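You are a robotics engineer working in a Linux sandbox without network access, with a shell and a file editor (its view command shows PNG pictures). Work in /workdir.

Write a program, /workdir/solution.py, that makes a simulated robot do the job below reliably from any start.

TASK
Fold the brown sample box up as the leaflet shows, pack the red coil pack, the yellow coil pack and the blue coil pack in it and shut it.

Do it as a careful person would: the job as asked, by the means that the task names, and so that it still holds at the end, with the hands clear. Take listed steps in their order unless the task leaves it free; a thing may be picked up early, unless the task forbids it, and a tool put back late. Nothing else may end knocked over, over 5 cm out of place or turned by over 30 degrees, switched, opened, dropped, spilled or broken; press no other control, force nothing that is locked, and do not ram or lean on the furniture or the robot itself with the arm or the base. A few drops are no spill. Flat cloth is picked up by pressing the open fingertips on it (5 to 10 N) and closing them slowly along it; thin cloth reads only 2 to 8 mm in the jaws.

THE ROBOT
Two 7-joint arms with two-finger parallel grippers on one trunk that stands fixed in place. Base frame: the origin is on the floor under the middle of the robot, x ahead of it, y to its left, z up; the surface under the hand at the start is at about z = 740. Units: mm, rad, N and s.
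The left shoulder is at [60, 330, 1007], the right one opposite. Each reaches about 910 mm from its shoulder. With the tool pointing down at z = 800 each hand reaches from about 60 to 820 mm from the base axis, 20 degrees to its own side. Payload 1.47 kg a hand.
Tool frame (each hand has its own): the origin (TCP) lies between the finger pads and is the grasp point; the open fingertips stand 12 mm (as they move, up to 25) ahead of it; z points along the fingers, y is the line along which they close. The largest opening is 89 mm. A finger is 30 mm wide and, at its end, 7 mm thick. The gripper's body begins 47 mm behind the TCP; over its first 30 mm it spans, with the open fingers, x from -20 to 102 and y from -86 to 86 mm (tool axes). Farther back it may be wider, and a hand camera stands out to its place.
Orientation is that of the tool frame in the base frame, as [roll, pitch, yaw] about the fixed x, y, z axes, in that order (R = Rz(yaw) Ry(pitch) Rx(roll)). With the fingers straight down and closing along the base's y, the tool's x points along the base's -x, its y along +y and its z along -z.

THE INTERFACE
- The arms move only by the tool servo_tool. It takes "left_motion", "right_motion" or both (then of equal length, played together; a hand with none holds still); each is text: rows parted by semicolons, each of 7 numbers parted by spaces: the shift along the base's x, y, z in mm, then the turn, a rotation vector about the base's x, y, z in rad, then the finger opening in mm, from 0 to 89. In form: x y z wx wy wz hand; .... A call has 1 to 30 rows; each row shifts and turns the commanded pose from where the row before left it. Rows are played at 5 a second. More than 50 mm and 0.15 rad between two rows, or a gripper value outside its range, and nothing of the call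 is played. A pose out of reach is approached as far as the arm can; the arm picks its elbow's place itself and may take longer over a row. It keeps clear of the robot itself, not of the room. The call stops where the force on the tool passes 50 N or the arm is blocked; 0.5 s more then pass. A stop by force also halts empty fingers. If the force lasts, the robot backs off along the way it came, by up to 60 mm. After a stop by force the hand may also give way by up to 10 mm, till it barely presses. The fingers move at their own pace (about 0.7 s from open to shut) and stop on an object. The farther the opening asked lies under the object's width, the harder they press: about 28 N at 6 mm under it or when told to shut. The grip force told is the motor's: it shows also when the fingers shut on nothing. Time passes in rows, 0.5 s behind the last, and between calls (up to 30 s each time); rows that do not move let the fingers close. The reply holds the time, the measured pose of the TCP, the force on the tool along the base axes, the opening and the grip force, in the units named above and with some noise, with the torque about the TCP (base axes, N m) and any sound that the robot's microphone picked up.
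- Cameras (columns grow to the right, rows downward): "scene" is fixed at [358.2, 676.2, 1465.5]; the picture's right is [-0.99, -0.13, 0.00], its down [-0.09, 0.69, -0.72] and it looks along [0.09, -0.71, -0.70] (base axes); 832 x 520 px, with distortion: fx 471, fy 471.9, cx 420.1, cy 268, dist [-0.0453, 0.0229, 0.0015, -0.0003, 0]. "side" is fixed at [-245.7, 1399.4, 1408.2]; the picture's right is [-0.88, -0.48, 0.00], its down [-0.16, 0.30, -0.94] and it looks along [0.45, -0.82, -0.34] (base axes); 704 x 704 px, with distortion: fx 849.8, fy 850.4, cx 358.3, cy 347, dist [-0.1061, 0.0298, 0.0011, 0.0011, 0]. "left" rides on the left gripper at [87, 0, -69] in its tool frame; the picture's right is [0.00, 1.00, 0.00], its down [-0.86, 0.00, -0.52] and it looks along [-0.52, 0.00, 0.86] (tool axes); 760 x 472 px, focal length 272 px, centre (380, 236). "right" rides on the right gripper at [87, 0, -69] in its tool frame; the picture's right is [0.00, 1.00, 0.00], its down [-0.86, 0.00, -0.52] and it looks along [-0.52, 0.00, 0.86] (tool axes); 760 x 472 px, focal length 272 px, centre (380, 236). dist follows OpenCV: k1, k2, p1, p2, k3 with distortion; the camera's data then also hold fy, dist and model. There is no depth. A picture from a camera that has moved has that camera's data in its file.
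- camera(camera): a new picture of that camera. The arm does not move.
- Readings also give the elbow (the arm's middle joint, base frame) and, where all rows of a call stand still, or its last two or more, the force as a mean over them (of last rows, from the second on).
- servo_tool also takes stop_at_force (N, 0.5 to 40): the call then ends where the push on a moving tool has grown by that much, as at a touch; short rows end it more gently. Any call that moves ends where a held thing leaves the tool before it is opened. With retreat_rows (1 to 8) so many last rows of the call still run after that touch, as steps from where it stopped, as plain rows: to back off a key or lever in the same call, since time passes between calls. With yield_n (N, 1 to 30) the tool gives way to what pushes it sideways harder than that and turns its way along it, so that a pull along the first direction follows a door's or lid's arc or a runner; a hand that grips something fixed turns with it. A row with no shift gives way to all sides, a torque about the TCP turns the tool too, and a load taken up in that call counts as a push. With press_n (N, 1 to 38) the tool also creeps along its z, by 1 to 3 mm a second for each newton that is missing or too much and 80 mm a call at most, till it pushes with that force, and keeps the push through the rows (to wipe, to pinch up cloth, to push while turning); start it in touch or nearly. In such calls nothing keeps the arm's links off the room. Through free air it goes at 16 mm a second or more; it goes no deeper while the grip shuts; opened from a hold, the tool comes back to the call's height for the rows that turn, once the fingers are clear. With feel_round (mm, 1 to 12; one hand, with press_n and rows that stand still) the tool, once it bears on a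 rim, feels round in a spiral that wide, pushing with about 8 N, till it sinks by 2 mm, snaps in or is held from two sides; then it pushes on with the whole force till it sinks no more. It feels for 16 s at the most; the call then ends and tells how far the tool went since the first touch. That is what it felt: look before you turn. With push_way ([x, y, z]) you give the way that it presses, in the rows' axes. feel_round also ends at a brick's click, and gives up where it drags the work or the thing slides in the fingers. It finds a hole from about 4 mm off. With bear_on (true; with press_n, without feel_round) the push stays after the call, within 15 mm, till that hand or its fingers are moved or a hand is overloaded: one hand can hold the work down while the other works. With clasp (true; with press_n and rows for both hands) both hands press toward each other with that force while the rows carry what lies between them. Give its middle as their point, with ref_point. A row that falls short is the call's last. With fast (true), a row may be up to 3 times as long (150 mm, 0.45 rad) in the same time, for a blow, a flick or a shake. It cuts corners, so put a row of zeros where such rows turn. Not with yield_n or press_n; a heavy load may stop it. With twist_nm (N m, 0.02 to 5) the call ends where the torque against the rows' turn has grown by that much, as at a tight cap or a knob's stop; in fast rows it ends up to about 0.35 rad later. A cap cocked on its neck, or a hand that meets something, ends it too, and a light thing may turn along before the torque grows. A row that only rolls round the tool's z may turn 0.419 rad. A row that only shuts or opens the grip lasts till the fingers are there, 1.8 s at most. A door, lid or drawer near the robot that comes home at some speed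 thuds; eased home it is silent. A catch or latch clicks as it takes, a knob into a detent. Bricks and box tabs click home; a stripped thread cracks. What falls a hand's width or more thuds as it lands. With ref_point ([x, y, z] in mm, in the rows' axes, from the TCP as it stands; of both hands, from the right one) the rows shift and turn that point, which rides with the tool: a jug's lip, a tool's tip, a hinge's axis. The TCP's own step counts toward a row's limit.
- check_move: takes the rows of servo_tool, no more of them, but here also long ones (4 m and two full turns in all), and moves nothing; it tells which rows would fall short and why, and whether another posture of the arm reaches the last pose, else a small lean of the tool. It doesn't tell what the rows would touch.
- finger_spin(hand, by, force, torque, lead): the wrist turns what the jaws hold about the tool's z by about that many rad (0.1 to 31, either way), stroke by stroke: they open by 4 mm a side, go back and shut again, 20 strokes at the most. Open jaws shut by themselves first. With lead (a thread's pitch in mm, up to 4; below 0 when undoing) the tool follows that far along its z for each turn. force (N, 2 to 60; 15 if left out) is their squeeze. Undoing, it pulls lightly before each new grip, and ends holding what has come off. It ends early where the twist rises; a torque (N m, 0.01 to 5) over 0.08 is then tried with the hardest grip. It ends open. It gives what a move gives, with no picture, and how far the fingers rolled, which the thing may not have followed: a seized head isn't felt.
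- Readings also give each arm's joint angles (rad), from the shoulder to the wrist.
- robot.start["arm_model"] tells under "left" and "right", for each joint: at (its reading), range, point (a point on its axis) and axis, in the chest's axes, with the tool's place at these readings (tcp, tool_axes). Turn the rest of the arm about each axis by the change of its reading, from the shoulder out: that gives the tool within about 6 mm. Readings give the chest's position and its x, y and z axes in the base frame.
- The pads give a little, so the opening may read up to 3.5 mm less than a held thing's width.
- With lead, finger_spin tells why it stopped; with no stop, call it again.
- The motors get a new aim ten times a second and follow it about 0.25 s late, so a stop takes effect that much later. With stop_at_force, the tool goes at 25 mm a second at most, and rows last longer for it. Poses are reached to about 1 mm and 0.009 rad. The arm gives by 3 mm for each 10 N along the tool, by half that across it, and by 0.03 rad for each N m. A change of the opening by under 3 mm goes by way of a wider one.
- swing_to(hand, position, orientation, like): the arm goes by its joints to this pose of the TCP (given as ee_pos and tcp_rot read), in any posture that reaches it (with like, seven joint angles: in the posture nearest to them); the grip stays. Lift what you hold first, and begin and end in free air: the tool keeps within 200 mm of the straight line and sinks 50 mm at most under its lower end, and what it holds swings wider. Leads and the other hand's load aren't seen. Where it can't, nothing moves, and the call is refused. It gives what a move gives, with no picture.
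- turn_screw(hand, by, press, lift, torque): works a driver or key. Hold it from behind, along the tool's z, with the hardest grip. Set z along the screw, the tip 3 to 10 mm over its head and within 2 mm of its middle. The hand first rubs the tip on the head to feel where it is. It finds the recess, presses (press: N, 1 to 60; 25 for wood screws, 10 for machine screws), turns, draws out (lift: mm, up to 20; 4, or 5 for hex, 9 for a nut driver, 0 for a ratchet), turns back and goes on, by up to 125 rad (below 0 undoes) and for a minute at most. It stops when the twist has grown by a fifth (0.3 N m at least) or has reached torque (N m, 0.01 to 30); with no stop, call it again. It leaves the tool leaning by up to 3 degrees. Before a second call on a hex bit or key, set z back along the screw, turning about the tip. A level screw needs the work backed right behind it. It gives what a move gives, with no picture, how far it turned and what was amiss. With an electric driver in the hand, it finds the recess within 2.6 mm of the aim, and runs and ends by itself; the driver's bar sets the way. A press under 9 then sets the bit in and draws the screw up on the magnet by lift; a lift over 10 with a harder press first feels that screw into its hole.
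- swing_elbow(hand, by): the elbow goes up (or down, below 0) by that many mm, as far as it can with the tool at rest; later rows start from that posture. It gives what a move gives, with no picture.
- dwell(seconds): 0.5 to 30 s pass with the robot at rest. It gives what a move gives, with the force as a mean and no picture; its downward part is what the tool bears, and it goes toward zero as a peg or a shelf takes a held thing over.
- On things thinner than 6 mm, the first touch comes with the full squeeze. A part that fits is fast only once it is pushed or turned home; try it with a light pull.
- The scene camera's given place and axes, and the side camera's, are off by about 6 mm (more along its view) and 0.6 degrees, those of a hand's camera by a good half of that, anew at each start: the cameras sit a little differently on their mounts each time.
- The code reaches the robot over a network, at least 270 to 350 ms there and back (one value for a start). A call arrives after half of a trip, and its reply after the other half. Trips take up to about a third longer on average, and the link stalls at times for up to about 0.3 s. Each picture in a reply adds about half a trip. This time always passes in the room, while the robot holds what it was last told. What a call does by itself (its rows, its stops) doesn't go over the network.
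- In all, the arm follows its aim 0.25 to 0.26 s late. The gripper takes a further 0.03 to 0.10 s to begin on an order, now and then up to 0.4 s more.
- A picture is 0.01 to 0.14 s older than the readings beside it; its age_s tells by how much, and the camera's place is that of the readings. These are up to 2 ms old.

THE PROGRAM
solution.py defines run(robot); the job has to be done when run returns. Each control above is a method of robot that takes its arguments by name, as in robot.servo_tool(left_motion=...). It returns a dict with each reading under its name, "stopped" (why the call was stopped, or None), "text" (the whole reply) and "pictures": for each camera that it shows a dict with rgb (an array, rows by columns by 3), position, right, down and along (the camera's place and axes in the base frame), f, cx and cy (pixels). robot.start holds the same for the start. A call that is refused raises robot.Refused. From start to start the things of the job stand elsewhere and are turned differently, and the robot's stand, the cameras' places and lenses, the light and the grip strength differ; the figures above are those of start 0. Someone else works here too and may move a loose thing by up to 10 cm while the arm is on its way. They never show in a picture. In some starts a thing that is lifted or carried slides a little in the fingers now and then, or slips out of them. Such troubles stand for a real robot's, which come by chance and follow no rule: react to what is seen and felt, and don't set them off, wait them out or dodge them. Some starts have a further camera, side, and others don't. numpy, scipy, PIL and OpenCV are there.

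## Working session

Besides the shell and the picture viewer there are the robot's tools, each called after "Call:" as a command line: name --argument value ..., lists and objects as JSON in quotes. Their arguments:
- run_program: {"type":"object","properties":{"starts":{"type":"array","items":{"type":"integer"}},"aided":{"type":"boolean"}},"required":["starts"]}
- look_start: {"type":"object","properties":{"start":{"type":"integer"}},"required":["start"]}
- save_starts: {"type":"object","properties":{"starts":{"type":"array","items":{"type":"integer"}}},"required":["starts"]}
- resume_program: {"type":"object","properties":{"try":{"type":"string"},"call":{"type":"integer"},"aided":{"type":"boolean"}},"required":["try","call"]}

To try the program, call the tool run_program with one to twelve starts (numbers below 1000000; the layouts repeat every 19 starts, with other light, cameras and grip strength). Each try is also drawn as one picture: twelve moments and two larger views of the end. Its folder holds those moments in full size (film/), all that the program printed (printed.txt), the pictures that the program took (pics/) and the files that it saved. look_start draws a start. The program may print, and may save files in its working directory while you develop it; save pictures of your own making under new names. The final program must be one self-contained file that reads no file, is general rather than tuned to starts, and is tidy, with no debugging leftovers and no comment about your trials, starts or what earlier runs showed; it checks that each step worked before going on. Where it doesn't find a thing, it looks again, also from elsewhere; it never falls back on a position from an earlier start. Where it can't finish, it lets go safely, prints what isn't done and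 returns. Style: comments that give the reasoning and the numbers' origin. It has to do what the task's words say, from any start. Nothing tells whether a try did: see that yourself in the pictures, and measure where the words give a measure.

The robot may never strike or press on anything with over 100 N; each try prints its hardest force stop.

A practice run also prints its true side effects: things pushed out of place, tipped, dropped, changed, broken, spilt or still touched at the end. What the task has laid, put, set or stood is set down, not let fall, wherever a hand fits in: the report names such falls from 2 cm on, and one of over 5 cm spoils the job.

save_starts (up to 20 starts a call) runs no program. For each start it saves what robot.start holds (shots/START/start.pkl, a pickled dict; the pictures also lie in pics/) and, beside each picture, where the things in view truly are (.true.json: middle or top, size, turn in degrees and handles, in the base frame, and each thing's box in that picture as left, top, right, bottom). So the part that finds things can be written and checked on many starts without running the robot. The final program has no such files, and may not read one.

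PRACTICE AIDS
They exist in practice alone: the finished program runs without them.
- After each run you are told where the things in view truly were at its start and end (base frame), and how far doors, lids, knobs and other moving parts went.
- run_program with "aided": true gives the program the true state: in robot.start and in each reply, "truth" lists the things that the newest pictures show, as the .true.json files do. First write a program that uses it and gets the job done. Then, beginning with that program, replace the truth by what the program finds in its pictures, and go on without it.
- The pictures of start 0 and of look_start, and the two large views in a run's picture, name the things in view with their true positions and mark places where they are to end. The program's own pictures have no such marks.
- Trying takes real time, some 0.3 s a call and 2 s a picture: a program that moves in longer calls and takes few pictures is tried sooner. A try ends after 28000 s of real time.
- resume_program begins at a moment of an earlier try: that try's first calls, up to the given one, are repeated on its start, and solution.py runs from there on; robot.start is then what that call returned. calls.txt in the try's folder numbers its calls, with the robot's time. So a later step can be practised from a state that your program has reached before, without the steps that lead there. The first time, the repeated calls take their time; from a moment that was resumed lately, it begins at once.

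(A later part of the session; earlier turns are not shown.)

```bash
cd /workdir && cat src/40_plan.py && sed -n 1,400p src/50_job.py
```

```text
# ---------------------------------------------------------------------------------------------
# Planning where the blank is folded and how it gets there.

# What the blank and the fingers round its edges cover. The side toward the leaflet has room for
# the knuckles too, which stand 60 mm farther out than a pad.
WORK_OUTLINE = [(-90, -222), (110, -222), (195, -150), (195, 150), (175, 310), (110, 378),
                (-90, 378), (-150, 310), (-150, -150)]
WORK_AREA = np.array([(u, v, 0) for u in range(-150, 196, 15) for v in range(-222, 379, 15)
                      if cv2.pointPolygonTest(np.int32(WORK_OUTLINE), (u, v), False) >= 0])
# Straight stretches of the blank's two ends, where a finger can bear on it: (u, v).
CLASP_SPOTS = {'left': [(0, FLAP_END), (-45, FLAP_END), (45, FLAP_END)],
               'right': [(u, INNER_END) for u in (0, -20, 20, -72, 72)]
                        + [(-105, FRONT_EAR_END), (105, FRONT_EAR_END)]}


def placed(points, place):
    """Points of the box's frame in the base frame, with the box at (x, y, yaw)."""
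    return np.asarray(points, float) @ turn(Z, place[2]).T + (place[0], place[1], TABLE)


def patch(u, v, half_width, start, end):
    """A grid of points beyond the blank's end at (u, v)."""
    return [(u + a, v + np.sign(v) * b, 0) for a in np.linspace(-half_width, half_width, 5)
            for b in np.linspace(start, end, 6)]


def reach_to_spare(place):
    """The right hand's farthest job is the right side; pointing down it reaches 700 mm."""
    return 695 - np.linalg.norm(placed((94, -35, 0), place)[:2] - SHOULDER['right'])


def is_workable(place, room):
    return (read_map(room, placed(WORK_AREA, place)).min() >= 0 and reach_to_spare(place) >= -5
            and 320 <= place[0] <= 490 and place[1] >= 0 and abs(place[2]) <= 9)


def work_place(room):
    """The place with room all round that is nearest to where both hands work at ease."""
    def cost(place):
        tight = max(0, 15 - read_map(room, placed(WORK_AREA, place)).min())
        return (20 * tight + 20 * max(0, -reach_to_spare(place)) + 5 * abs(place[2])
                + np.hypot(place[0] - 400, place[1] - 130))

    return np.array(min(((x, y, yaw) for x in range(330, 481, 6) for y in range(40, 281, 8)
                         for yaw in (0, -3, 3, -6, 6)), key=cost), float)


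def clasp_spot(hand, place, room):
    """The spot with the most room for the finger, and then for the hand above it."""
    def merit(spot):
        finger, hand_above = (read_map(room, placed(patch(*spot, *size), place)).min()
                              for size in ((8, 6, 38), (40, 6, 100)))
        return 10 * min(finger, 15) + np.clip(hand_above, -20, 20) - 0.05 * abs(spot[0])

    return max(CLASP_SPOTS[hand], key=merit)


def drag_path(start, goal, spots, room, room_for_card):
    """Places from start to goal, bowed out as far as it takes to keep off other things."""
    share = np.linspace(0, 1, 13)[1:, None]
    card = np.concatenate([np.linspace(c, np.roll(c, 1, 0), 4).reshape(-1, 3) for c in CORNERS])
    fingers = sum((patch(*spot, 8, 0, 32) for spot in spots), [])

    def path(bow):
        return start + share * (goal - start) + np.sin(np.pi * share) * (*bow, 0)

    def cost(bow):
        gaps = [read_map(space, placed(points, place)).min() for place in path(bow)
                for space, points in ((room_for_card, card), (room, fingers))]
        return (np.maximum(0, 20 - np.array(gaps)) ** 2).sum() + np.hypot(*bow)

    return path(min(((x, y) for x in range(-60, 61, 20) for y in range(-60, 61, 20)), key=cost))


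# ---------------------------------------------------------------------------------------------
# The job. Points and attitudes are in the box's frame, and points are those of the fingertips.

BACK_CREASE = np.array([0, BACK_V, CARD / 2])
WALL_V = -88.0                                # middle of the rolled front wall, which is 10 thick
WALL_TOP = 51.0
STOPS = {'front wall': 90, 'back wall': 90, 'lid': 92}     # where these meet the tray
DOWN = (0, 0, 0)
PARK = {'left': (0, 400, 280), 'right': (0, -360, 280)}
# Where a hand's camera sees the part that it works on against the table: tips and attitude.
SEE_SIDES = (0, -90, 115), (-90, 0, 0)
SEE_FRONT = (0, -130, 150), DOWN
SEE_BACK = (0, 110, 150), (90, 0, 0)
SEE_WINGS = (0, 300, 130), (90, 0, 0)
SEE_FLAT_FLAP = (40, 380, 150), DOWN
SEE_FLAP = (40, 300, 150), DOWN
SEE_LID = {'left': (0, 290, 200), 'right': (0, -150, 170)}
# For the first look round: yaw, height, and how far along y from the blank each hand is.
SURVEY_STATIONS = [(-90, 260, 230, -130), (-90, 110, 200, -100), (0, 110, 300, 0),
                   (0, 160, 230, -130), (90, 110, 330, 30), (90, 220, 230, -130)]
# Packs lie side by side along v. This pitch leaves room for a finger between them, and for the
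# wings between them and the sides.
PACK_PLACES = {'red': 47.0, 'yellow': 0.0, 'blue': -47.0}
PACK_V = 5.0


def finger_toward(yaw, out):
    """Which finger, +1 or -1 along the tool's y, is on this side of the hand."""
    return 1 if tool_axes((yaw, 0, 0))[:, 1] @ out > 0 else -1


def on_panel(crease, out, radius, angle):
    """A point on the outer face of a panel that stands at this angle."""
    return (crease + out * (radius * cos(angle) + CARD / 2 * sin(angle))
            + Z * (radius * sin(angle) + CARD / 2 * (1 - cos(angle))))


def on_inner_wall(angle, radius):
    """A point on the outer face of the inner wall, rolled by this angle from upright over the
    standing front wall. The crease on the front wall gives first, the other one after it."""
    def way(a):
        return np.array([0, sin(a), cos(a)])

    top = min(max(angle - 13, 0.6 * angle), 88)
    return (0, -90.4, 49.7) + 7 * way(top) + radius * way(angle) + CARD / 2 * way(angle - 90)


def on_lid(back_wall, lid, radius, off):
    """A point `off` outside the lid's middle plane, at these angles of the two creases."""
    def way(a):
        return np.array([0, cos(a), sin(a)])

    return (BACK_CREASE + (LID_V - BACK_V) * way(back_wall) + radius * way(back_wall + lid)
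            + off * way(back_wall + lid - 90))


class Job:
    def __init__(self, robot):
        self.robot, self.arms, self.box = robot, Arms(robot), first_guess()
        self.holding = None                   # the hand that presses the box down, and where
        self.carrying = False
        self.room = self.room_for_card = None

    # ----- the box's frame

    @property
    def place(self):
        return np.array([self.box[key] for key in PLACE])

    def way(self, direction):
        return turn(Z, self.box['yaw']) @ np.asarray(direction, float)

    def local(self, point):
        return turn(Z, -self.box['yaw']) @ (point - placed((0, 0, 0), self.place))

    def pose(self, tip, attitude, opening, finger=0, place=None):
        """The pose that puts the tips' middle, or the pad's end of one finger, on this point."""
        place = self.place if place is None else place
        attitude = np.r_[attitude[0] + place[2], turn(Z, place[2])[:2, :2] @ attitude[1:]]
        ahead = tool_axes(attitude) @ (0, finger * opening / 2, tips_ahead(opening))
        return np.r_[placed(tip, place) - ahead, attitude, opening]

    def tip(self, hand, finger=0):
        opening = np.clip(self.arms.opening(hand), 0, OPEN)
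        ahead = self.arms.axes(hand) @ (0, finger * opening / 2, tips_ahead(opening))
        return self.local(self.arms.tcp(hand) + ahead)

    def risen(self, hand, height):
        """The hand's pose with the tips at this height at least."""
        return self.arms.shifted(hand, Z * max(0, height - self.tip(hand)[2]))

    # ----- looking

    def view(self, camera):
        return View(camera, self.robot.camera(camera=camera)['pictures'][camera])

    def look(self, cameras, creases=()):
        """Measure where the box is and these creases' angles; more cameras help if need be."""
        views = []
        for batch in (cameras, [camera for camera in CAMERA_SPREAD if camera not in cameras]):
            # The camera of a hand that holds the card down is too low to see an outline.
            views += [self.view(camera) for camera in batch if camera not in (self.holding or ())]
            guesses = [self.box]
            if not self.holding or batch is not cameras:
                guesses.append(search(self.box, views, self.box['yaw'] + np.arange(-48, 49, 4), 150))
            fits = [box for guess in guesses for box in self.readings(guess, views, creases)]
            counts = [agreement(box, views) for box in fits]
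            best = int(np.argmax([confirmed - contradicted for confirmed, contradicted in counts]))
            if counts[best][0] > max(50, 2 * counts[best][1]):
                self.box = fits[best]
                return views
        raise Failed('the box is not to be seen in the shape that it should have')

    @staticmethod
    def readings(box, views, creases):
        """Fits from the expected angles and from the best of all: a panel's edge can hide the
        same strip of table at two angles, and only the rest of its outline tells which is true."""
        spreads = {'x': 10, 'y': 10, 'yaw': 3}
        expected = box = fit(box, views, spreads, (12, 6))
        if 'lid' in creases:
            box = scan(box, views, [{'back wall': a, 'lid': b}
                                    for a in range(40, 91, 10) for b in range(0, 91, 10)])
        for name in creases:
            angles = np.arange(-60 if 'ear' in name else 0, STOPS.get(name, 120) + 1, 5.0)
            box = scan(box, views, [{name: a} for a in angles])
        for guess in (expected, box) if creases else (box,):
            box = fit(guess, views, {**spreads, **dict.fromkeys(creases, 8)})
            yield {**box, **{name: min(box[name], stop) for name, stop in STOPS.items()}}

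    def inspect(self, hand, viewpoint, *creases):
        pose = self.pose(*viewpoint, self.arms.aim[hand][6])
        self.arms.move(settle=2, **{hand: [self.risen(hand, viewpoint[0][2] - 25), pose]})
        self.arms.sync(hand)
        self.look([hand], creases)

    def approach(self, ways, cameras, creases=()):
        """Go to poses near the box and look from there; go anew if it has been moved meanwhile."""
        for _ in range(4):
            before = placed(WORK_AREA, self.place)
            self.arms.move(settle=2, **ways())
            self.look(cameras, creases)
            if np.abs(placed(WORK_AREA, self.place) - before).max() < 12:
                return
        raise Failed('the box does not stay in its place')

    def survey(self):
        """Find the blank, the cameras' errors and the free part of the table.

        Turning a hand turns its camera's error with it, while the blank stays; so pictures
        at three yaws and several heights tell the two apart."""
        all_yaws = np.arange(-180, 180, 4.0)
        views = [View(camera, picture) for camera, picture in self.robot.start['pictures'].items()
                 if camera in CAMERA_SPREAD]
        self.box = search(first_guess(), views, all_yaws, 400)
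        middle = (400, np.clip(self.box['y'], 0, 250), 0)     # x = 400 is short of the leaflet
        views = []
        for yaw, height, *spots in SURVEY_STATIONS:
            self.arms.move(settle=3, **{hand: self.pose((0, v, height), (yaw, 0, 0), OPEN, place=middle)
                                        for hand, v in zip(HANDS, spots)})
            views += [self.view(hand) for hand in HANDS]
        views.append(self.view('scene'))
        box = search(first_guess(), views[6:8] + views[-1:], all_yaws, 400)
        box = fit(box, views, {'x': 20, 'y': 20, 'yaw': 5, **CAMERA_SPREAD}, (16, 8, 4, 2.5, 2.5))
        green = np.any([is_table(view.table_map(box)) for view in views], 0).astype(np.uint8)
        solid_green = cv2.morphologyEx(green, cv2.MORPH_OPEN, np.ones((7, 7), np.uint8))
        box['table'] = table = painted([MAP_POINTS[solid_green > 0]])
        counts = np.array([agreement(box, [view]) for view in views])
        if counts[:, 0].sum() < 600 or (counts[:, 1] > 0.5 * counts[:, 0] + 20).any():
            raise Failed('the pictures do not agree on where the blank lies')
        self.box = box
        for hand in HANDS:
            self.arms.offset[hand] = np.r_[box[hand][7:], 0]
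            self.arms.sync(hand)
        blank = cv2.dilate(painted(box_corners(box)), np.ones((5, 5), np.uint8))
        free = cv2.morphologyEx(green | blank, cv2.MORPH_CLOSE, np.ones((3, 3), np.uint8))
        self.room = room_map(free & table)
        # The card may hang over the table's edge, where a finger would find no ground.
        self.room_for_card = room_map(free | cv2.dilate(1 - table, np.ones((7, 7), np.uint8)))

    # ----- holding

    def hold(self, hand, v, attitude, cameras, lead_in=()):
        """Press the flat card down with shut fingers, leaning away from the other hand. Friction
        under 32 N stands the 14 N with which the other hand pushes at an edge."""
        if self.holding == (hand, v):
            return
        self.unhold()
        for point in lead_in:
            self.arms.move(**{hand: self.pose(point, attitude, 0)})
        self.approach(lambda: {hand: self.pose((0, v, 80), attitude, 0)}, cameras)
        self.arms.move(settle=1, **{hand: self.pose((0, v, 45), attitude, 0)})
        touched = self.arms.move(step=4, stop_at_force=4, **{hand: self.pose((0, v, -3), attitude, 0)})
        if not touched or self.tip(hand)[2] > 16:
            raise Failed('the holding hand does not find the flat card')
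        press = dict(press_n=32, push_way=[0, 0, -1], bear_on=True)
        self.arms.move(settle=4, **{hand: self.arms.shifted(hand)}, **press)
        # The leaning hand pushes sideways too; giving way by its own compliance takes that out.
        relief = 0.3 * self.arms.force(hand) * (1, 1, 0)
        self.arms.move(step=2, settle=2, **{hand: self.arms.shifted(hand, relief)}, **press)
        self.holding = hand, v

    def unhold(self):
        if self.holding:
            hand, self.holding = self.holding[0], None
            self.arms.move(step=12, settle=1, **{hand: self.arms.shifted(hand, 30 * Z)})
            self.arms.sync(hand)
            self.arms.move(**{hand: self.risen(hand, 80)})

    def hold_floor(self, v):
        if self.holding != ('left', v):
            self.arms.move(right=[self.risen('right', 110), self.pose(*SEE_SIDES, OPEN)])
            self.hold('left', v, (90, 0, 28), ['right', 'left'])

    def on_wall(self, tilt, opening, height=20):
        """Astride the front wall, with the tray tipped about the back crease."""
        tip = BACK_CREASE + turn(X, -tilt) @ ((0, WALL_V, height) - BACK_CREASE)
        return self.pose(tip, (0, 0, tilt), opening)

    def pinch_wall(self, hand, creases=()):
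        self.approach(lambda: {hand: self.on_wall(self.box['floor'], 40, 130)}, HANDS, creases)
        tilt = self.box['floor']
        self.arms.place(**{hand: self.on_wall(tilt, 40, WALL_TOP + 10)})
        if self.arms.move(step=5, stop_at_force=6, **{hand: self.on_wall(tilt, 40)}):
            raise Failed('the fingers come down on the front wall')
        self.arms.move(settle=3, **{hand: self.on_wall(tilt, 0)})
        if not 6 < self.arms.opening(hand) < 15:
            raise Failed('the front wall is not between the fingers')

    def release_wall(self, hand, tilt=0):
        self.arms.move(settle=3, **{hand: self.on_wall(tilt, 40)})
        self.arms.move(step=25, **{hand: self.on_wall(tilt, 40, 110)})

    def park(self, hand):
        self.arms.move(**{hand: [self.risen(hand, 200), self.pose(PARK[hand], DOWN, 40)]})

    def let_go(self):
        """Set down what is carried, let go of the box and take both hands away from it."""
        if self.carrying:
            self.carrying = False
            self.arms.move(step=5, stop_at_force=5,
                           right=self.arms.shifted('right', -Z * (self.tip('right')[2] - 12)))
        for hand in HANDS:
            opening = self.arms.opening(hand)
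            if opening > self.arms.aim[hand][6] + 3:
                self.arms.grip(hand, min(opening + 12, OPEN))
            if not self.holding or self.holding[0] != hand:
                back = self.arms.shifted(hand, -60 * self.arms.axes(hand)[:, 2])
                self.arms.move(step=15, settle=2, **{hand: back})
                self.arms.sync(hand)
        self.unhold()
        for hand in HANDS:
            self.park(hand)

    # ----- bringing the blank to where both hands reach all of it

    def drag_blank(self):
        """Clasp the blank's two ends between the shut fingers of both hands and slide it."""
        for _ in range(3):
            if is_workable(self.place, self.room):
                return
            goal = work_place(self.room)
            if np.abs((goal - self.place) * (1, 1, 3)).max() < 6:
                return

            def beside(hand, gap, height, place=None):
                u, v = spots[hand]
                # A finger is 31 mm wide, and bears on the edge with its narrow side.
                return self.pose((u, v + np.sign(v) * (15.5 + gap), height),
                                 (90 * np.sign(v), 0, 0), 0, place=place)

            def hover():
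                spots.update({hand: clasp_spot(hand, self.place, self.room) for hand in HANDS})
                return {hand: beside(hand, 6, 70) for hand in HANDS}

            spots = {}
            self.approach(hover, HANDS)
            self.arms.place(**{hand: beside(hand, 6, 35) for hand in HANDS})
            if self.arms.move(step=5, stop_at_force=6, **{h: beside(h, 6, 0.5) for h in HANDS}):
                if max(self.tip(hand)[2] for hand in HANDS) > 2:
                    raise Failed('a finger comes down on something beside the blank')
            gap = 0.0
            for _ in range(6):
                self.arms.move(step=3, settle=3, **{h: beside(h, gap, 0.2) for h in HANDS})
                squeeze = (self.arms.force('left') - self.arms.force('right')) @ self.way(Y) / 2
                if squeeze > 4.5:
                    break
                gap -= 0.7
            else:
                raise Failed('the blank is not between the fingers')
            path = drag_path(self.place, goal, spots.values(), self.room, self.room_for_card)
            # Slowly, because a fingertip that grazes the table at speed stubs on it.
            self.arms.move(step=5, settle=2, **{
                hand: [beside(hand, gap, 0.5, place) for place in path] for hand in HANDS})
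            self.box.update(zip(PLACE, goal))
            self.arms.move(step=5, **{hand: beside(hand, 6, 2) for hand in HANDS})
            self.arms.move(settle=2, **{hand: beside(hand, 6, 150) for hand in HANDS})
            self.look(HANDS)

    # ----- folding

    def pluck(self, hand, name, crease, out, length, yaw):
        """Lift a panel's edge by friction: the pad stands on the table, presses on the edge
        toward the crease and rises. From 45 degrees the panel springs back to about 18."""
        finger, attitude = finger_toward(yaw, out), (yaw, *(3 * out[:2]))
        inward = [float(c) for c in self.way(-out)]
        R, t = panel_frames(self.box)[name]
        edge = self.local(R @ (crease + out * length) + t) - crease
        reach = edge @ out
        if edge[2] < 4:
            # Only the pad's very end meets this edge, and needs a hard press not to slip. Under
            # that a row of panels curls at its outer creases, 49 mm from the edge.
            press, radius, first, last = 15, min(length, 49), 0, 45
        else:
            press, radius, first, last = 8, np.hypot(reach, edge[2]), np.degrees(edge[2] / length), 50

        def beside(gap, height):
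            return self.pose(crease + out * (reach + gap) + Z * height, attitude, OPEN, finger)

        def rise(angles):
            arc = [self.way(radius * (out * cos(a) + Z * sin(a))) for a in angles]
            self.arms.move(press_n=press, push_way=inward,
                           **{hand: [self.arms.shifted(hand, point - arc[0]) for point in arc[1:]]})
            return first + np.degrees(self.tip(hand, finger)[2] / radius)

        self.arms.move(**{hand: beside(5, 90)})
        self.arms.place(**{hand: beside(5, 12)})
        self.arms.move(step=3, settle=2, **{hand: beside(5, -0.6)})
        gap = self.tip(hand, finger)[2] - 0.3
        if gap < 2:
            # The finger is to slide on the table with 2.5 N; the arm gives 0.3 mm a newton.
            height = -0.6 - max(gap, 0) + 0.3 * (self.arms.force(hand)[2] - 2.5)
            self.arms.move(settle=3, press_n=5, push_way=inward, **{hand: beside(1, height)})
            tip = self.tip(hand, finger)
            if tip[2] < 1.8 and abs((tip - crease) @ out - reach) < 4:
                angle = rise(first + np.degrees(np.linspace(0, 10, 7) / radius))
                if -self.arms.force(hand) @ inward > press / 2:
                    rise(np.linspace(angle, last, 12 if radius < 60 else 20))
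        self.arms.move(step=15, settle=2, **{hand: beside(14, max(12, self.tip(hand, finger)[2]))})
        self.arms.sync(hand)

    def raise_edge(self, hand, names, crease, out, length, yaw, viewpoint):
        """Pluck at a row of panels until the first stays up far enough for a pad to get behind."""
        for _ in range(6):
            if self.box[names[0]] >= 11:
                return
            self.pluck(hand, names[-1], crease, out, length, yaw)
            self.inspect(hand, viewpoint, *names)
        if self.box[names[0]] < 11:
            raise Failed('the %s does not come up from the table' % names[0])

    def overbend(self, hand, crease, out, length, yaw, upto, seconds, opening=OPEN):
        """Push a raised panel over to `upto` and keep it there. A crease then springs back to
        about 0.63 of what it was bent beyond 11 degrees. Ends with the pad outside the panel."""
        finger, radius = finger_toward(yaw, out), length - 10.5

        def pad(point, lean, opening):
            return self.pose(point, (yaw, *(lean * out[:2])), opening, finger)

        self.arms.move(**{hand: pad(crease + out * (length + 10) + Z * 90, 3, OPEN)})
        self.arms.place(**{hand: pad(crease + out * (length + 10) + Z * 3, 3, OPEN)})
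        # The panel's edge rides on the pad, 10 mm above its end, until the panel is upright.
        up = [pad(crease + out * (length * cos(a) + CARD / 2) + Z * max(3, length * sin(a) - 10.5),
                  3 * (a < 35), np.interp(a, (30, 90), (OPEN, opening)))
              for a in (16, 30, 42, 55, 70, 90)]
        over = [pad(on_panel(crease, out, radius, a), 0, opening) for a in np.linspace(90, upto, 9)[1:]]
        self.arms.move(step=8, settle=1, **{hand: up + over})
        self.arms.wait(seconds)
        self.arms.move(step=20, **{hand: over[-2::-2] + [pad(crease + out * 20 + Z * radius, 0, opening)]})

    def fold_sides(self):
        self.hold_floor(25)
        length = SIDE_END - SIDE_U
        for side in ('right', 'left'):
            name, out = side + ' side', SIGN[side] * X
            ears = side + ' front ear', side + ' back ear'
            self.inspect('right', SEE_SIDES, name)
            for _ in range(3):
                if 76 <= self.box[name] <= 91:
                    break
                self.raise_edge('right', [name], SIDE_U * out - 35 * Y, out, length, -90, SEE_SIDES)
                # The ears stop the side at 150 degrees, where they meet the flat walls.
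                crease = SIDE_U * out - 68 * Y
                self.overbend('right', crease, out, length, -90, 165, 7)
                # A side that leans inward jams its ear; the other finger stands it up again.
                self.arms.move(step=20, right=[
                    self.pose(crease + out * u + Z * z, (-90, 0, 0), 50, -finger_toward(-90, out))
                    for u, z in ((-25, 25), (-25, 25), (-6, 25), (1.5, 25), (1.5, 25), (-15, 25))])
                self.box.update({name: 82.0, **dict.fromkeys(ears, -20.0)})
                self.inspect('right', SEE_SIDES, name, ears[0])
                self.box[ears[1]] = self.box[ears[0]]         # both were pushed back alike
            if not 76 <= self.box[name] <= 91:
                raise Failed('the %s does not stay up' % name)

    def fold_ears(self, hand, end, viewpoint):
        """Sweep each ear in with one finger and pinch it flat on its side, which the other finger
        backs. From there it springs back to a right angle."""
        along, yaw = (-1, -90) if end == 'front' else (1, 90)
        # Places of the sweeping pad, as (u, v, opening), round the crease at (86.5, 88).
        sweep = [(125, 130, 0), (95, 132, 25), (70, 126, 50), (52, 112, 65), (46, 95, 65),
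                 (48, 80, 60), (52, 66, 50)]
```

```bash
cd /workdir && sed -n 400,805p src/50_job.py
```

```text
                 (48, 80, 60), (52, 66, 50)]
        pinch = [(52, 64, 37), (63, 62, 26), *[(74, 62, 14.5)] * 4, (63, 62, 26), (52, 66, 37),
                 (48, 85, 41), (48, 112, 41)]
        for side in ('right', 'left'):
            name, s = '%s %s ear' % (side, end), SIGN[side]

            def pad(u, v, opening, z=14):
                return self.pose((s * u, along * v, z), (yaw, 0, 0), opening, finger_toward(yaw, -s * X))

            for _ in range(3):
                if self.box[name] > 65:
                    break
                self.arms.move(**{hand: pad(150, 126, 0, 90)})
                self.arms.place(**{hand: pad(150, 126, 0)})
                for places in (sweep, pinch):
                    self.arms.move(step=8, **{hand: [pad(*place) for place in places]})
                self.box.update({name: 86.0, side + ' side': 88.0})
                self.inspect(hand, viewpoint, side + ' side', name)
            if self.box[name] <= 65:
                raise Failed('the %s does not stay in' % name)

    def fold_front_ears(self):
        self.hold_floor(25)
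        self.fold_ears('right', 'front', SEE_SIDES)

    def fold_front_wall(self):
        """Stand the front wall up against the ears and roll the inner wall over them."""
        self.hold_floor(60)
        creases = 'front wall', 'wall top', 'inner wall'
        self.inspect('right', SEE_FRONT, *(creases if self.box['front wall'] > 30 else creases[::2]))
        if self.box['front wall'] < 30:
            crease, length = FRONT_V * Y, FRONT_V - INNER_END
            self.raise_edge('right', creases[::2], crease, -Y, length, 0, SEE_FRONT)

            def pad(v, z):
                return self.pose((0, FRONT_V - v, z), (0, 0, -3), OPEN, finger_toward(0, -Y))

            self.arms.move(right=pad(length + 10, 90))
            self.arms.place(right=pad(length + 10, 8))
            self.arms.move(step=10, settle=2, right=[pad(length * cos(a) + CARD / 2, length * sin(a) - 16)
                                                     for a in (18, 30, 42, 55, 70, 80, 90)])
            self.arms.wait(5)
            self.arms.move(step=20, right=[pad(45, 84), pad(110, 110)])
            self.box['front wall'] = 47.0
            self.inspect('right', SEE_FRONT, 'front wall')
            if self.box['front wall'] < 30:
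                raise Failed('the front wall does not come up')
        if self.box['front wall'] < 80:
            self.crease_wall_top()
            self.turn_inner_wall_down()
        for _ in range(3):
            self.pinch_inner_wall()
            self.box.update(dict.fromkeys(creases, 90.0))
            self.inspect('right', SEE_FRONT, 'front wall')
            if self.box['front wall'] < 80:
                raise Failed('the rolled front wall springs open again')
            # Pushing on the wall's top sends both tabs into their slots, each with a click.
            self.arms.move(right=self.pose((0, -84.6, 90), DOWN, 0), settle=2)
            self.arms.place(right=self.pose((0, -84.6, 60), DOWN, 0))
            self.arms.move(step=1.5, stop_at_force=35, right=self.arms.shifted('right', -20 * Z))
            self.arms.move(settle=1, right=self.arms.shifted('right', 40 * Z))
            if self.arms.clicks >= 2:
                break
        else:
            print('The front wall stands, but its tabs were not both heard to click home.')
        self.box.update({name: 90.0 for name in (*creases, 'left side', 'right side')})

    def crease_wall_top(self):
        """Push the inner wall over with the outer pad, so that it stays leaning over the tray."""
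        def pad(point, opening=50):
            return self.pose(point, DOWN, opening, finger_toward(0, -Y))

        def at(angle):
            # Past the level, the finger's 5.5 mm thick end bears with its outer corner.
            return pad(on_inner_wall(angle, 34) + Z * 5.5 * np.tan(np.radians(max(0, angle - 90))))

        self.arms.move(right=pad((0, -190, 120)))
        self.arms.place(right=pad((0, -190, 55)))
        self.arms.move(step=10, settle=1, right=[pad((0, -160, 60)), pad((0, -125, 80)), at(0)])
        for angles in ((15, 30, 45), (60, 75, 90), (100, 110), (120, 130)):
            self.arms.move(step=6, settle=1, right=[at(a) for a in angles])
            if self.arms.force('right')[2] > 18:
                break
        self.arms.wait(5)
        self.arms.move(step=15, settle=1, right=[at(a) for a in (105, 80, 50, 20, -10)]
                       + [pad((0, -140, 90)), pad((0, -165, 90), OPEN)])

    def turn_inner_wall_down(self):
        """The outer pad keeps the front wall up while the inner one, as the hand straightens,
        turns the inner wall down into the tray."""
        outer = finger_toward(0, -Y)

        def behind(v, z, opening=OPEN):
            return self.pose((0, v, z), (0, 0, -45), opening, outer)

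        self.arms.move(right=behind(-165, 70))
        self.arms.place(right=behind(-140, 26))
        self.arms.move(step=8, settle=1, right=[behind(-115, 34), behind(-92.1, 41)])
        self.arms.move(settle=2, right=[behind(-92.1, 41, opening) for opening in (80, 70, 60, 50)])
        for angle, lean, radius in ((70, -33, 33), (85, -24, 33), (100, -16, 34), (115, -10, 36),
                                    (130, -5, 38), (142, -2, 40), (152, 0, 41)):
            point = on_inner_wall(angle, radius)
            opening = (point[1] - FRONT_V + CARD / 2) / cos(lean)
            self.arms.move(step=4, settle=1, right=self.pose(point, (0, 0, lean), opening, -outer))

    def pinch_inner_wall(self):
        """Pinch the inner wall against the ears. The hand rises as it shuts, because the tabs
        jam on the floor if they are dragged down."""
        def astride(opening, z):
            return self.pose((0, FRONT_V - CARD / 2 + max(opening, 10.5) / 2, z), DOWN, opening)

        if self.tip('right')[2] > WALL_TOP:
            self.arms.place(right=astride(30, 70))
        for _ in range(3):
            self.arms.move(step=3, settle=1, right=astride(30, 10))
            for opening, z in ((23, 11), (16, 14), (10, 17), (0, 19)):
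                self.arms.move(step=1.5, settle=1, right=astride(opening, z))
            if self.arms.opening('right') < 14:
                self.arms.move(step=1, settle=1, right=astride(0, 15))
                self.release_wall('right')
                return
            self.arms.move(settle=2, right=astride(30, 19))
        raise Failed('the inner wall does not go down behind the ears')

    def fold_back_ears(self):
        self.pinch_wall('right')
        self.unhold()
        self.inspect('left', SEE_BACK, 'left back ear', 'right back ear')
        self.fold_ears('left', 'back', SEE_BACK)
        self.release_wall('right')
        self.park('right')

    def fold_back_wall(self):
        """Make the back crease by tipping the tray, so that the lid stays flat on the table for
        its wings and flap. The lid's weight then leaves the tray standing at about 37 degrees."""
        self.pinch_wall('left', ['floor'])
        start = self.box['floor']
        if start < 5 and self.box['y'] > 160:
            # The right hand is to reach the lid; the rolled front wall has left 100 mm free.
            self.box['y'] = max(150, self.box['y'] - 75)
            self.arms.move(step=10, settle=1, left=self.on_wall(0, 0))
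        self.arms.move(step=20, settle=1, left=[self.on_wall(a, 0) for a in np.linspace(start, 92, 20)])
        self.arms.wait(7)
        self.arms.move(settle=1, left=[self.on_wall(a, 0) for a in range(90, 44, -5)])
        self.release_wall('left', 45)
        self.box['floor'] = 37.0
        self.arms.move(settle=2, left=self.pose((0, 300, 240), DOWN, OPEN))
        self.look(HANDS, ['floor'])
        if self.box['floor'] < 20:
            raise Failed('the back crease does not take')

    def fold_wings_and_flap(self):
        if not self.holding:
            self.arms.move(left=[self.risen('left', 220), self.pose((0, 370, 200), (90, 0, 0), OPEN)])
        self.hold('right', 179, (0, 0, -23), ['left'], [(0, -150, 220), (0, 0, 195), (0, 120, 125)])
        length = WING_END - WING_U
        for side in ('right', 'left'):
            name, out = side + ' wing', SIGN[side] * X
            crease, upto = WING_U * out + 270 * Y, 155
            self.inspect('left', SEE_WINGS, name)
            # A wing that leans out by more than 7 degrees lands on the side instead of inside it.
            for _ in range(4):
                if self.box[name] >= 85:
                    break
                self.raise_edge('left', [name], crease, out, length, 90, SEE_WINGS)
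                self.overbend('left', crease, out, length, 90, upto, 6, opening=40)
                self.box[name] = 86.0
                self.inspect('left', SEE_WINGS, name)
                if self.box[name] > 60:
                    upto = min(175, upto + (88 - self.box[name]) / 0.63)
            if self.box[name] < 83:
                raise Failed('the %s does not stay up' % name)
        crease, length = FLAP_V * Y, FLAP_END - FLAP_V
        self.inspect('left', SEE_FLAT_FLAP if self.box['flap'] < 30 else SEE_FLAP, 'flap')
        # The flap is left leaning outward: its spring against the front wall keeps the lid shut.
        upto = 120
        for _ in range(3):
            if self.box['flap'] >= 62:
                break
            self.raise_edge('left', ['flap'], crease, Y, length, 0, SEE_FLAT_FLAP)
            self.overbend('left', crease, Y, length, 0, upto, 6, opening=40)
            self.box['flap'] = 70.0
            self.inspect('left', SEE_FLAP, 'flap')
            if self.box['flap'] > 50:
                upto += (70 - self.box['flap']) / 0.63
        if self.box['flap'] < 60:
            raise Failed('the flap does not stay up')
        self.arms.move(left=self.pose((0, 400, 240), DOWN, 40))
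        self.unhold()
        self.arms.move(right=[self.pose(p, (0, 0, -23), 0) for p in ((0, 120, 125), (0, 0, 195))])
        self.park('right')

    def lay_tray_down(self):
        if self.box['floor'] > 5:
            self.arms.move(left=self.pose((0, 150, 280), (0, 0, 30), 40))
            self.pinch_wall('left', ['floor'])
            tilt = self.box['floor']
            self.arms.move(step=20, settle=2, left=[self.on_wall(a, 0) for a in np.linspace(tilt, 0, 12)])
            self.release_wall('left')
            self.box.update({'floor': 0.0, 'back wall': tilt - 2})
        self.arms.move(settle=2, left=[self.risen('left', 240), self.pose((0, 100, 300), DOWN, 40)])
        self.look(HANDS, ['floor', 'back wall'])
        if self.box['floor'] > 5:
            raise Failed('the tray does not lie flat')
        self.box['floor'] = 0.0
        self.park('left')

    # ----- packing

    def seek_pack(self, colour):
        """Look for a pack from one place over the table after another. The hand leans back, so
        that its camera looks straight down and sees the table's whole depth."""
        for spot in ((480, -280), (420, -80), (520, -420), (400, 150)):
            above = self.pose((0, 0, 280), (0, -22, 0), OPEN, place=(*spot, 0))
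            self.arms.move(settle=2, right=[self.risen('right', 200), above])
            packs = [find_pack(self.box, self.view(camera), colour)
                     for camera in ('right', 'scene')]
            packs = [pack for pack in packs if pack and pack['misfit'] < 16]
            if packs:
                return min(packs, key=lambda pack: pack['misfit'])
        raise Failed('the %s pack is not to be seen' % colour)

    def over_pack(self, pack, height, opening):
        least = bearing('right', pack['middle']) - 165
        place = (*pack['middle'][:2], least + (pack['yaw'] - least) % 180)
        pose = self.pose((0, 0, height), DOWN, pack['width'], place=place)
        return np.r_[pose[:6], opening]

    def is_packed(self, pack, u):
        middle, yaw = self.local(pack['middle']), (pack['yaw'] - self.box['yaw']) % 180 - 90
        return (abs(middle[0] - u) < 8 and abs(middle[1] - PACK_V) < 20 and abs(yaw) < 8
                and pack['misfit'] < 3)

    def pick(self, colour, pack):
        """Take a pack by the top 9 mm of its long sides: only the fingers' ends are thin enough
        to go between two packs. Returns how high the tips are above its underside."""
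        for _ in range(5):
            self.arms.move(settle=2, right=[self.risen('right', 100), self.over_pack(pack, 120, 70)])
            seen = find_pack(self.box, self.view('right'), colour)
            still = seen and np.linalg.norm(seen['middle'] - pack['middle']) < 12 and seen['misfit'] < 3
            pack = seen or self.seek_pack(colour)
            if still:
                break
        else:
            raise Failed('the %s pack does not lie flat and still' % colour)
        opening = pack['width'] + 12
        high = PACK_WIDTH + PACK_HEIGHT - pack['width'] - 9
        self.arms.place(right=self.over_pack(pack, pack['base'] + high + 22, opening))
        low = self.over_pack(pack, pack['base'] + high, opening)
        if self.arms.move(step=4, stop_at_force=5, right=low):
            raise Failed('the fingers come down on the %s pack' % colour)
        self.arms.grip('right', 0)
        if abs(self.arms.opening('right') - pack['width']) > 5:
            raise Failed('the %s pack is not between the fingers' % colour)
        self.carrying = True
        return pack['width'], high

    def put_in(self, u, width, high):
        """Carry the held pack to its place and set it down. Tells whether it stayed in the hand."""
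        def over(height):
            return np.r_[self.pose((u, PACK_V, height + high), (-90, 0, 0), width)[:6], 0]

        def carry(poses, **options):
            self.arms.move(carry=True, right=poses, **options)
            self.carrying = self.arms.opening('right') > width - 6
            return self.carrying

        clear = WALL_TOP + 20
        if not carry([self.risen('right', clear + high), over(clear)], step=25, settle=1):
            return False
        self.look(HANDS)
        if not carry([over(clear), over(WALL_TOP + 5)], step=20, settle=1):
            return False
        if not carry(over(CARD), step=4, stop_at_force=5):
            return False
        if self.tip('right')[2] > CARD + high + 15:
            carry(over(clear), step=20)
            raise Failed('the pack does not go down into the box')
        self.carrying = False
        self.arms.grip('right', width + 7)
        self.arms.move(step=20, right=self.risen('right', 70))
        return True

    def pack(self, colour):
        pack = self.seek_pack(colour)
        for _ in range(5):
            if self.put_in(PACK_PLACES[colour], *self.pick(colour, pack)):
                self.arms.move(settle=2, right=self.pose((0, 10, 150), (-90, 0, 0), OPEN))
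                pack = find_pack(self.box, self.look(['right'])[0], colour)
                if pack and self.is_packed(pack, PACK_PLACES[colour]):
                    return
            self.arms.move(settle=2, right=self.arms.shifted('right', opening=OPEN))
            self.arms.move(settle=2, right=self.risen('right', 220))
            pack = self.seek_pack(colour)
        raise Failed('the %s pack does not get to its place' % colour)

    # ----- shutting

    def is_shut(self):
        self.approach(lambda: {hand: [self.risen(hand, 150), self.pose(SEE_LID[hand], DOWN, OPEN)]
                               for hand in HANDS}, list(CAMERA_SPREAD), ['back wall', 'lid'])
        return self.box['back wall'] > 84 and self.box['lid'] > 85

    def crease_lid(self):
        """The right hand holds the tray while the left one's shut fingers swing the lid up from
        behind, and leaves before the lid comes down on it. The lid springs back to upright."""
        def behind(back_wall, lid, radius=None, lean=45):
            # The two shut fingers are 12 mm thick, and their corner touches first.
            off = CARD / 2 + 6 * max(0, cos(back_wall + lid - 90 - lean))
            return self.pose(on_lid(back_wall, lid, radius or 158 - lid / 5, off), (0, 0, lean), 0)

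        self.is_shut()
        if self.box['lid'] > 25:
            return
        self.pinch_wall('right', ['back wall'])
        start = self.box['back wall']
        self.arms.move(left=[self.pose((0, 380, 260), (0, 0, 30), 0),
                             behind(start - 20, 0, 185), behind(start - 10, 0)])
        self.arms.move(step=20, left=[behind(a, 5) for a in np.linspace(start - 5, 88, 8)])
        self.arms.move(step=15, settle=1, left=[behind(91, a) for a in (5, 15, 25, 30)])
        self.arms.grip('right', 40)
        self.arms.move(step=15, right=[self.on_wall(0, 40, 62), self.pose((0, -250, 120), DOWN, 40)])
        # At 68 degrees the wings are in, and the flap is still 30 mm above the front wall.
        caught = self.arms.move(step=5, stop_at_force=6, left=[
            behind(91, a, lean=min(45, 0.9 * (90 - a))) for a in (40, 50, 60, 68)])
        self.arms.move(step=20, left=[behind(a, b) for a, b in ((91, 45), (75, 40), (60, 35), (45, 20))])
        self.box.update({'back wall': 53.0, 'lid': 37.0})
        if caught:
            raise Failed('a wing catches on the tray')

    def shut_lid(self):
        """The open left hand sits astride the lid's crease: one finger lowers the lid and the other
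        keeps the back wall up. The right hand stops the tray from sliding, then tucks the flap in."""
        def astride(rise, back=0, up=0):
            # The lid rises toward its end by `rise` degrees; the hand leans a little more than
            # that, which takes the back finger below the crease.
            more, gap = np.interp(rise, (20, 45), (6, 12)), CARD / 2 + 0.8
            z = (CARD / 2 - 85 * sin(more) - gap * sin(rise)) / cos(rise)
            return self.pose(on_lid(90, 0, 0, 0) + (0, gap + back, z + up), (0, 0, rise + more), 85,
                             finger_toward(0, Y))

        def ahead(v, z):
            # Leaning by 55 degrees, the shut fingers touch with the upper corner of their ends.
            return self.pose((0, v - 6 * cos(55), z - 6 * sin(55)), (0, 0, -55), 0)

        def on_flap(rise):
            # Bent to 103 degrees, the flap's edge passes 5 mm inside the front wall.
            _, v, z = on_lid(90, 90 - rise, FLAP_V - LID_V, 0)
            below = min(20, z - WALL_TOP - 12)
            return ahead(v - below * cos(103 - rise) / sin(103 - rise) - CARD / 2, z - below)

        if self.is_shut():
            return
        self.arms.move(left=astride(45, 120, 60), right=ahead(-130, 80))
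        self.arms.place(left=astride(45, 100), right=ahead(-106, 38))
        self.arms.move(step=5, settle=1, right=ahead(FRONT_V - CARD / 2 - 0.8, 38))
        self.arms.move(step=10, settle=1, left=astride(45))
        if self.arms.move(step=5, stop_at_force=10, left=[astride(a) for a in (38, 32, 26, 20)]):
            raise Failed('the lid catches on the tray')
        self.arms.move(step=15, right=[ahead(-115, 42), ahead(-115, 88)])
        self.arms.move(step=5, settle=2, right=on_flap(20))
        rises = (17, 14, 12, 10)
        caught = self.arms.move(step=3, stop_at_force=8, left=[astride(a) for a in rises],
                                right=[on_flap(a) for a in rises])
        self.arms.move(step=15, right=ahead(-140, 80))
        if not caught:
            self.arms.move(step=2, stop_at_force=15, left=[astride(5), astride(0), astride(0, up=-10)])
            self.arms.wait(10)
            self.box.update({'back wall': 90.0, 'lid': 90.0})
        self.arms.move(step=10, left=[self.arms.shifted('left', self.way((0, 4, 10))),
                                      astride(25, 30, 30), astride(45, 120, 60)])
        self.arms.wait(10)
        if not self.is_shut():
            raise Failed('the lid does not stay shut')


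def run(robot):
    job = Job(robot)
    steps = [('find the blank', job.survey),
             ('slide the blank to where there is room', job.drag_blank),
             ('fold the sides up', job.fold_sides),
             ('fold the front ears in', job.fold_front_ears),
             ('fold the front wall up and roll it over', job.fold_front_wall),
             ('fold the back ears in', job.fold_back_ears),
             ('fold the back wall up', job.fold_back_wall),
             ('fold the wings and the flap', job.fold_wings_and_flap),
             ('lay the tray down', job.lay_tray_down),
             *[('pack the %s coil pack' % colour, lambda colour=colour: job.pack(colour))
               for colour in PACK_PLACES],
             ('swing the lid over', job.crease_lid),
             ('shut the box', job.shut_lid)]
    for done, (name, step) in enumerate(steps):
        for _ in range(4):
            try:
                step()
                break
            except (Failed, robot.Refused) as trouble:
                print('Could not %s: %s.' % (name, trouble))
                try:
                    job.let_go()
                except (Failed, robot.Refused) as trouble:
                    print('Could not take the hands away: %s.' % trouble)
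        else:
            print('Not done:', '; '.join(name for name, _ in steps[done:]) + '.')
            return
    print('The box is folded, packed and shut.')
```

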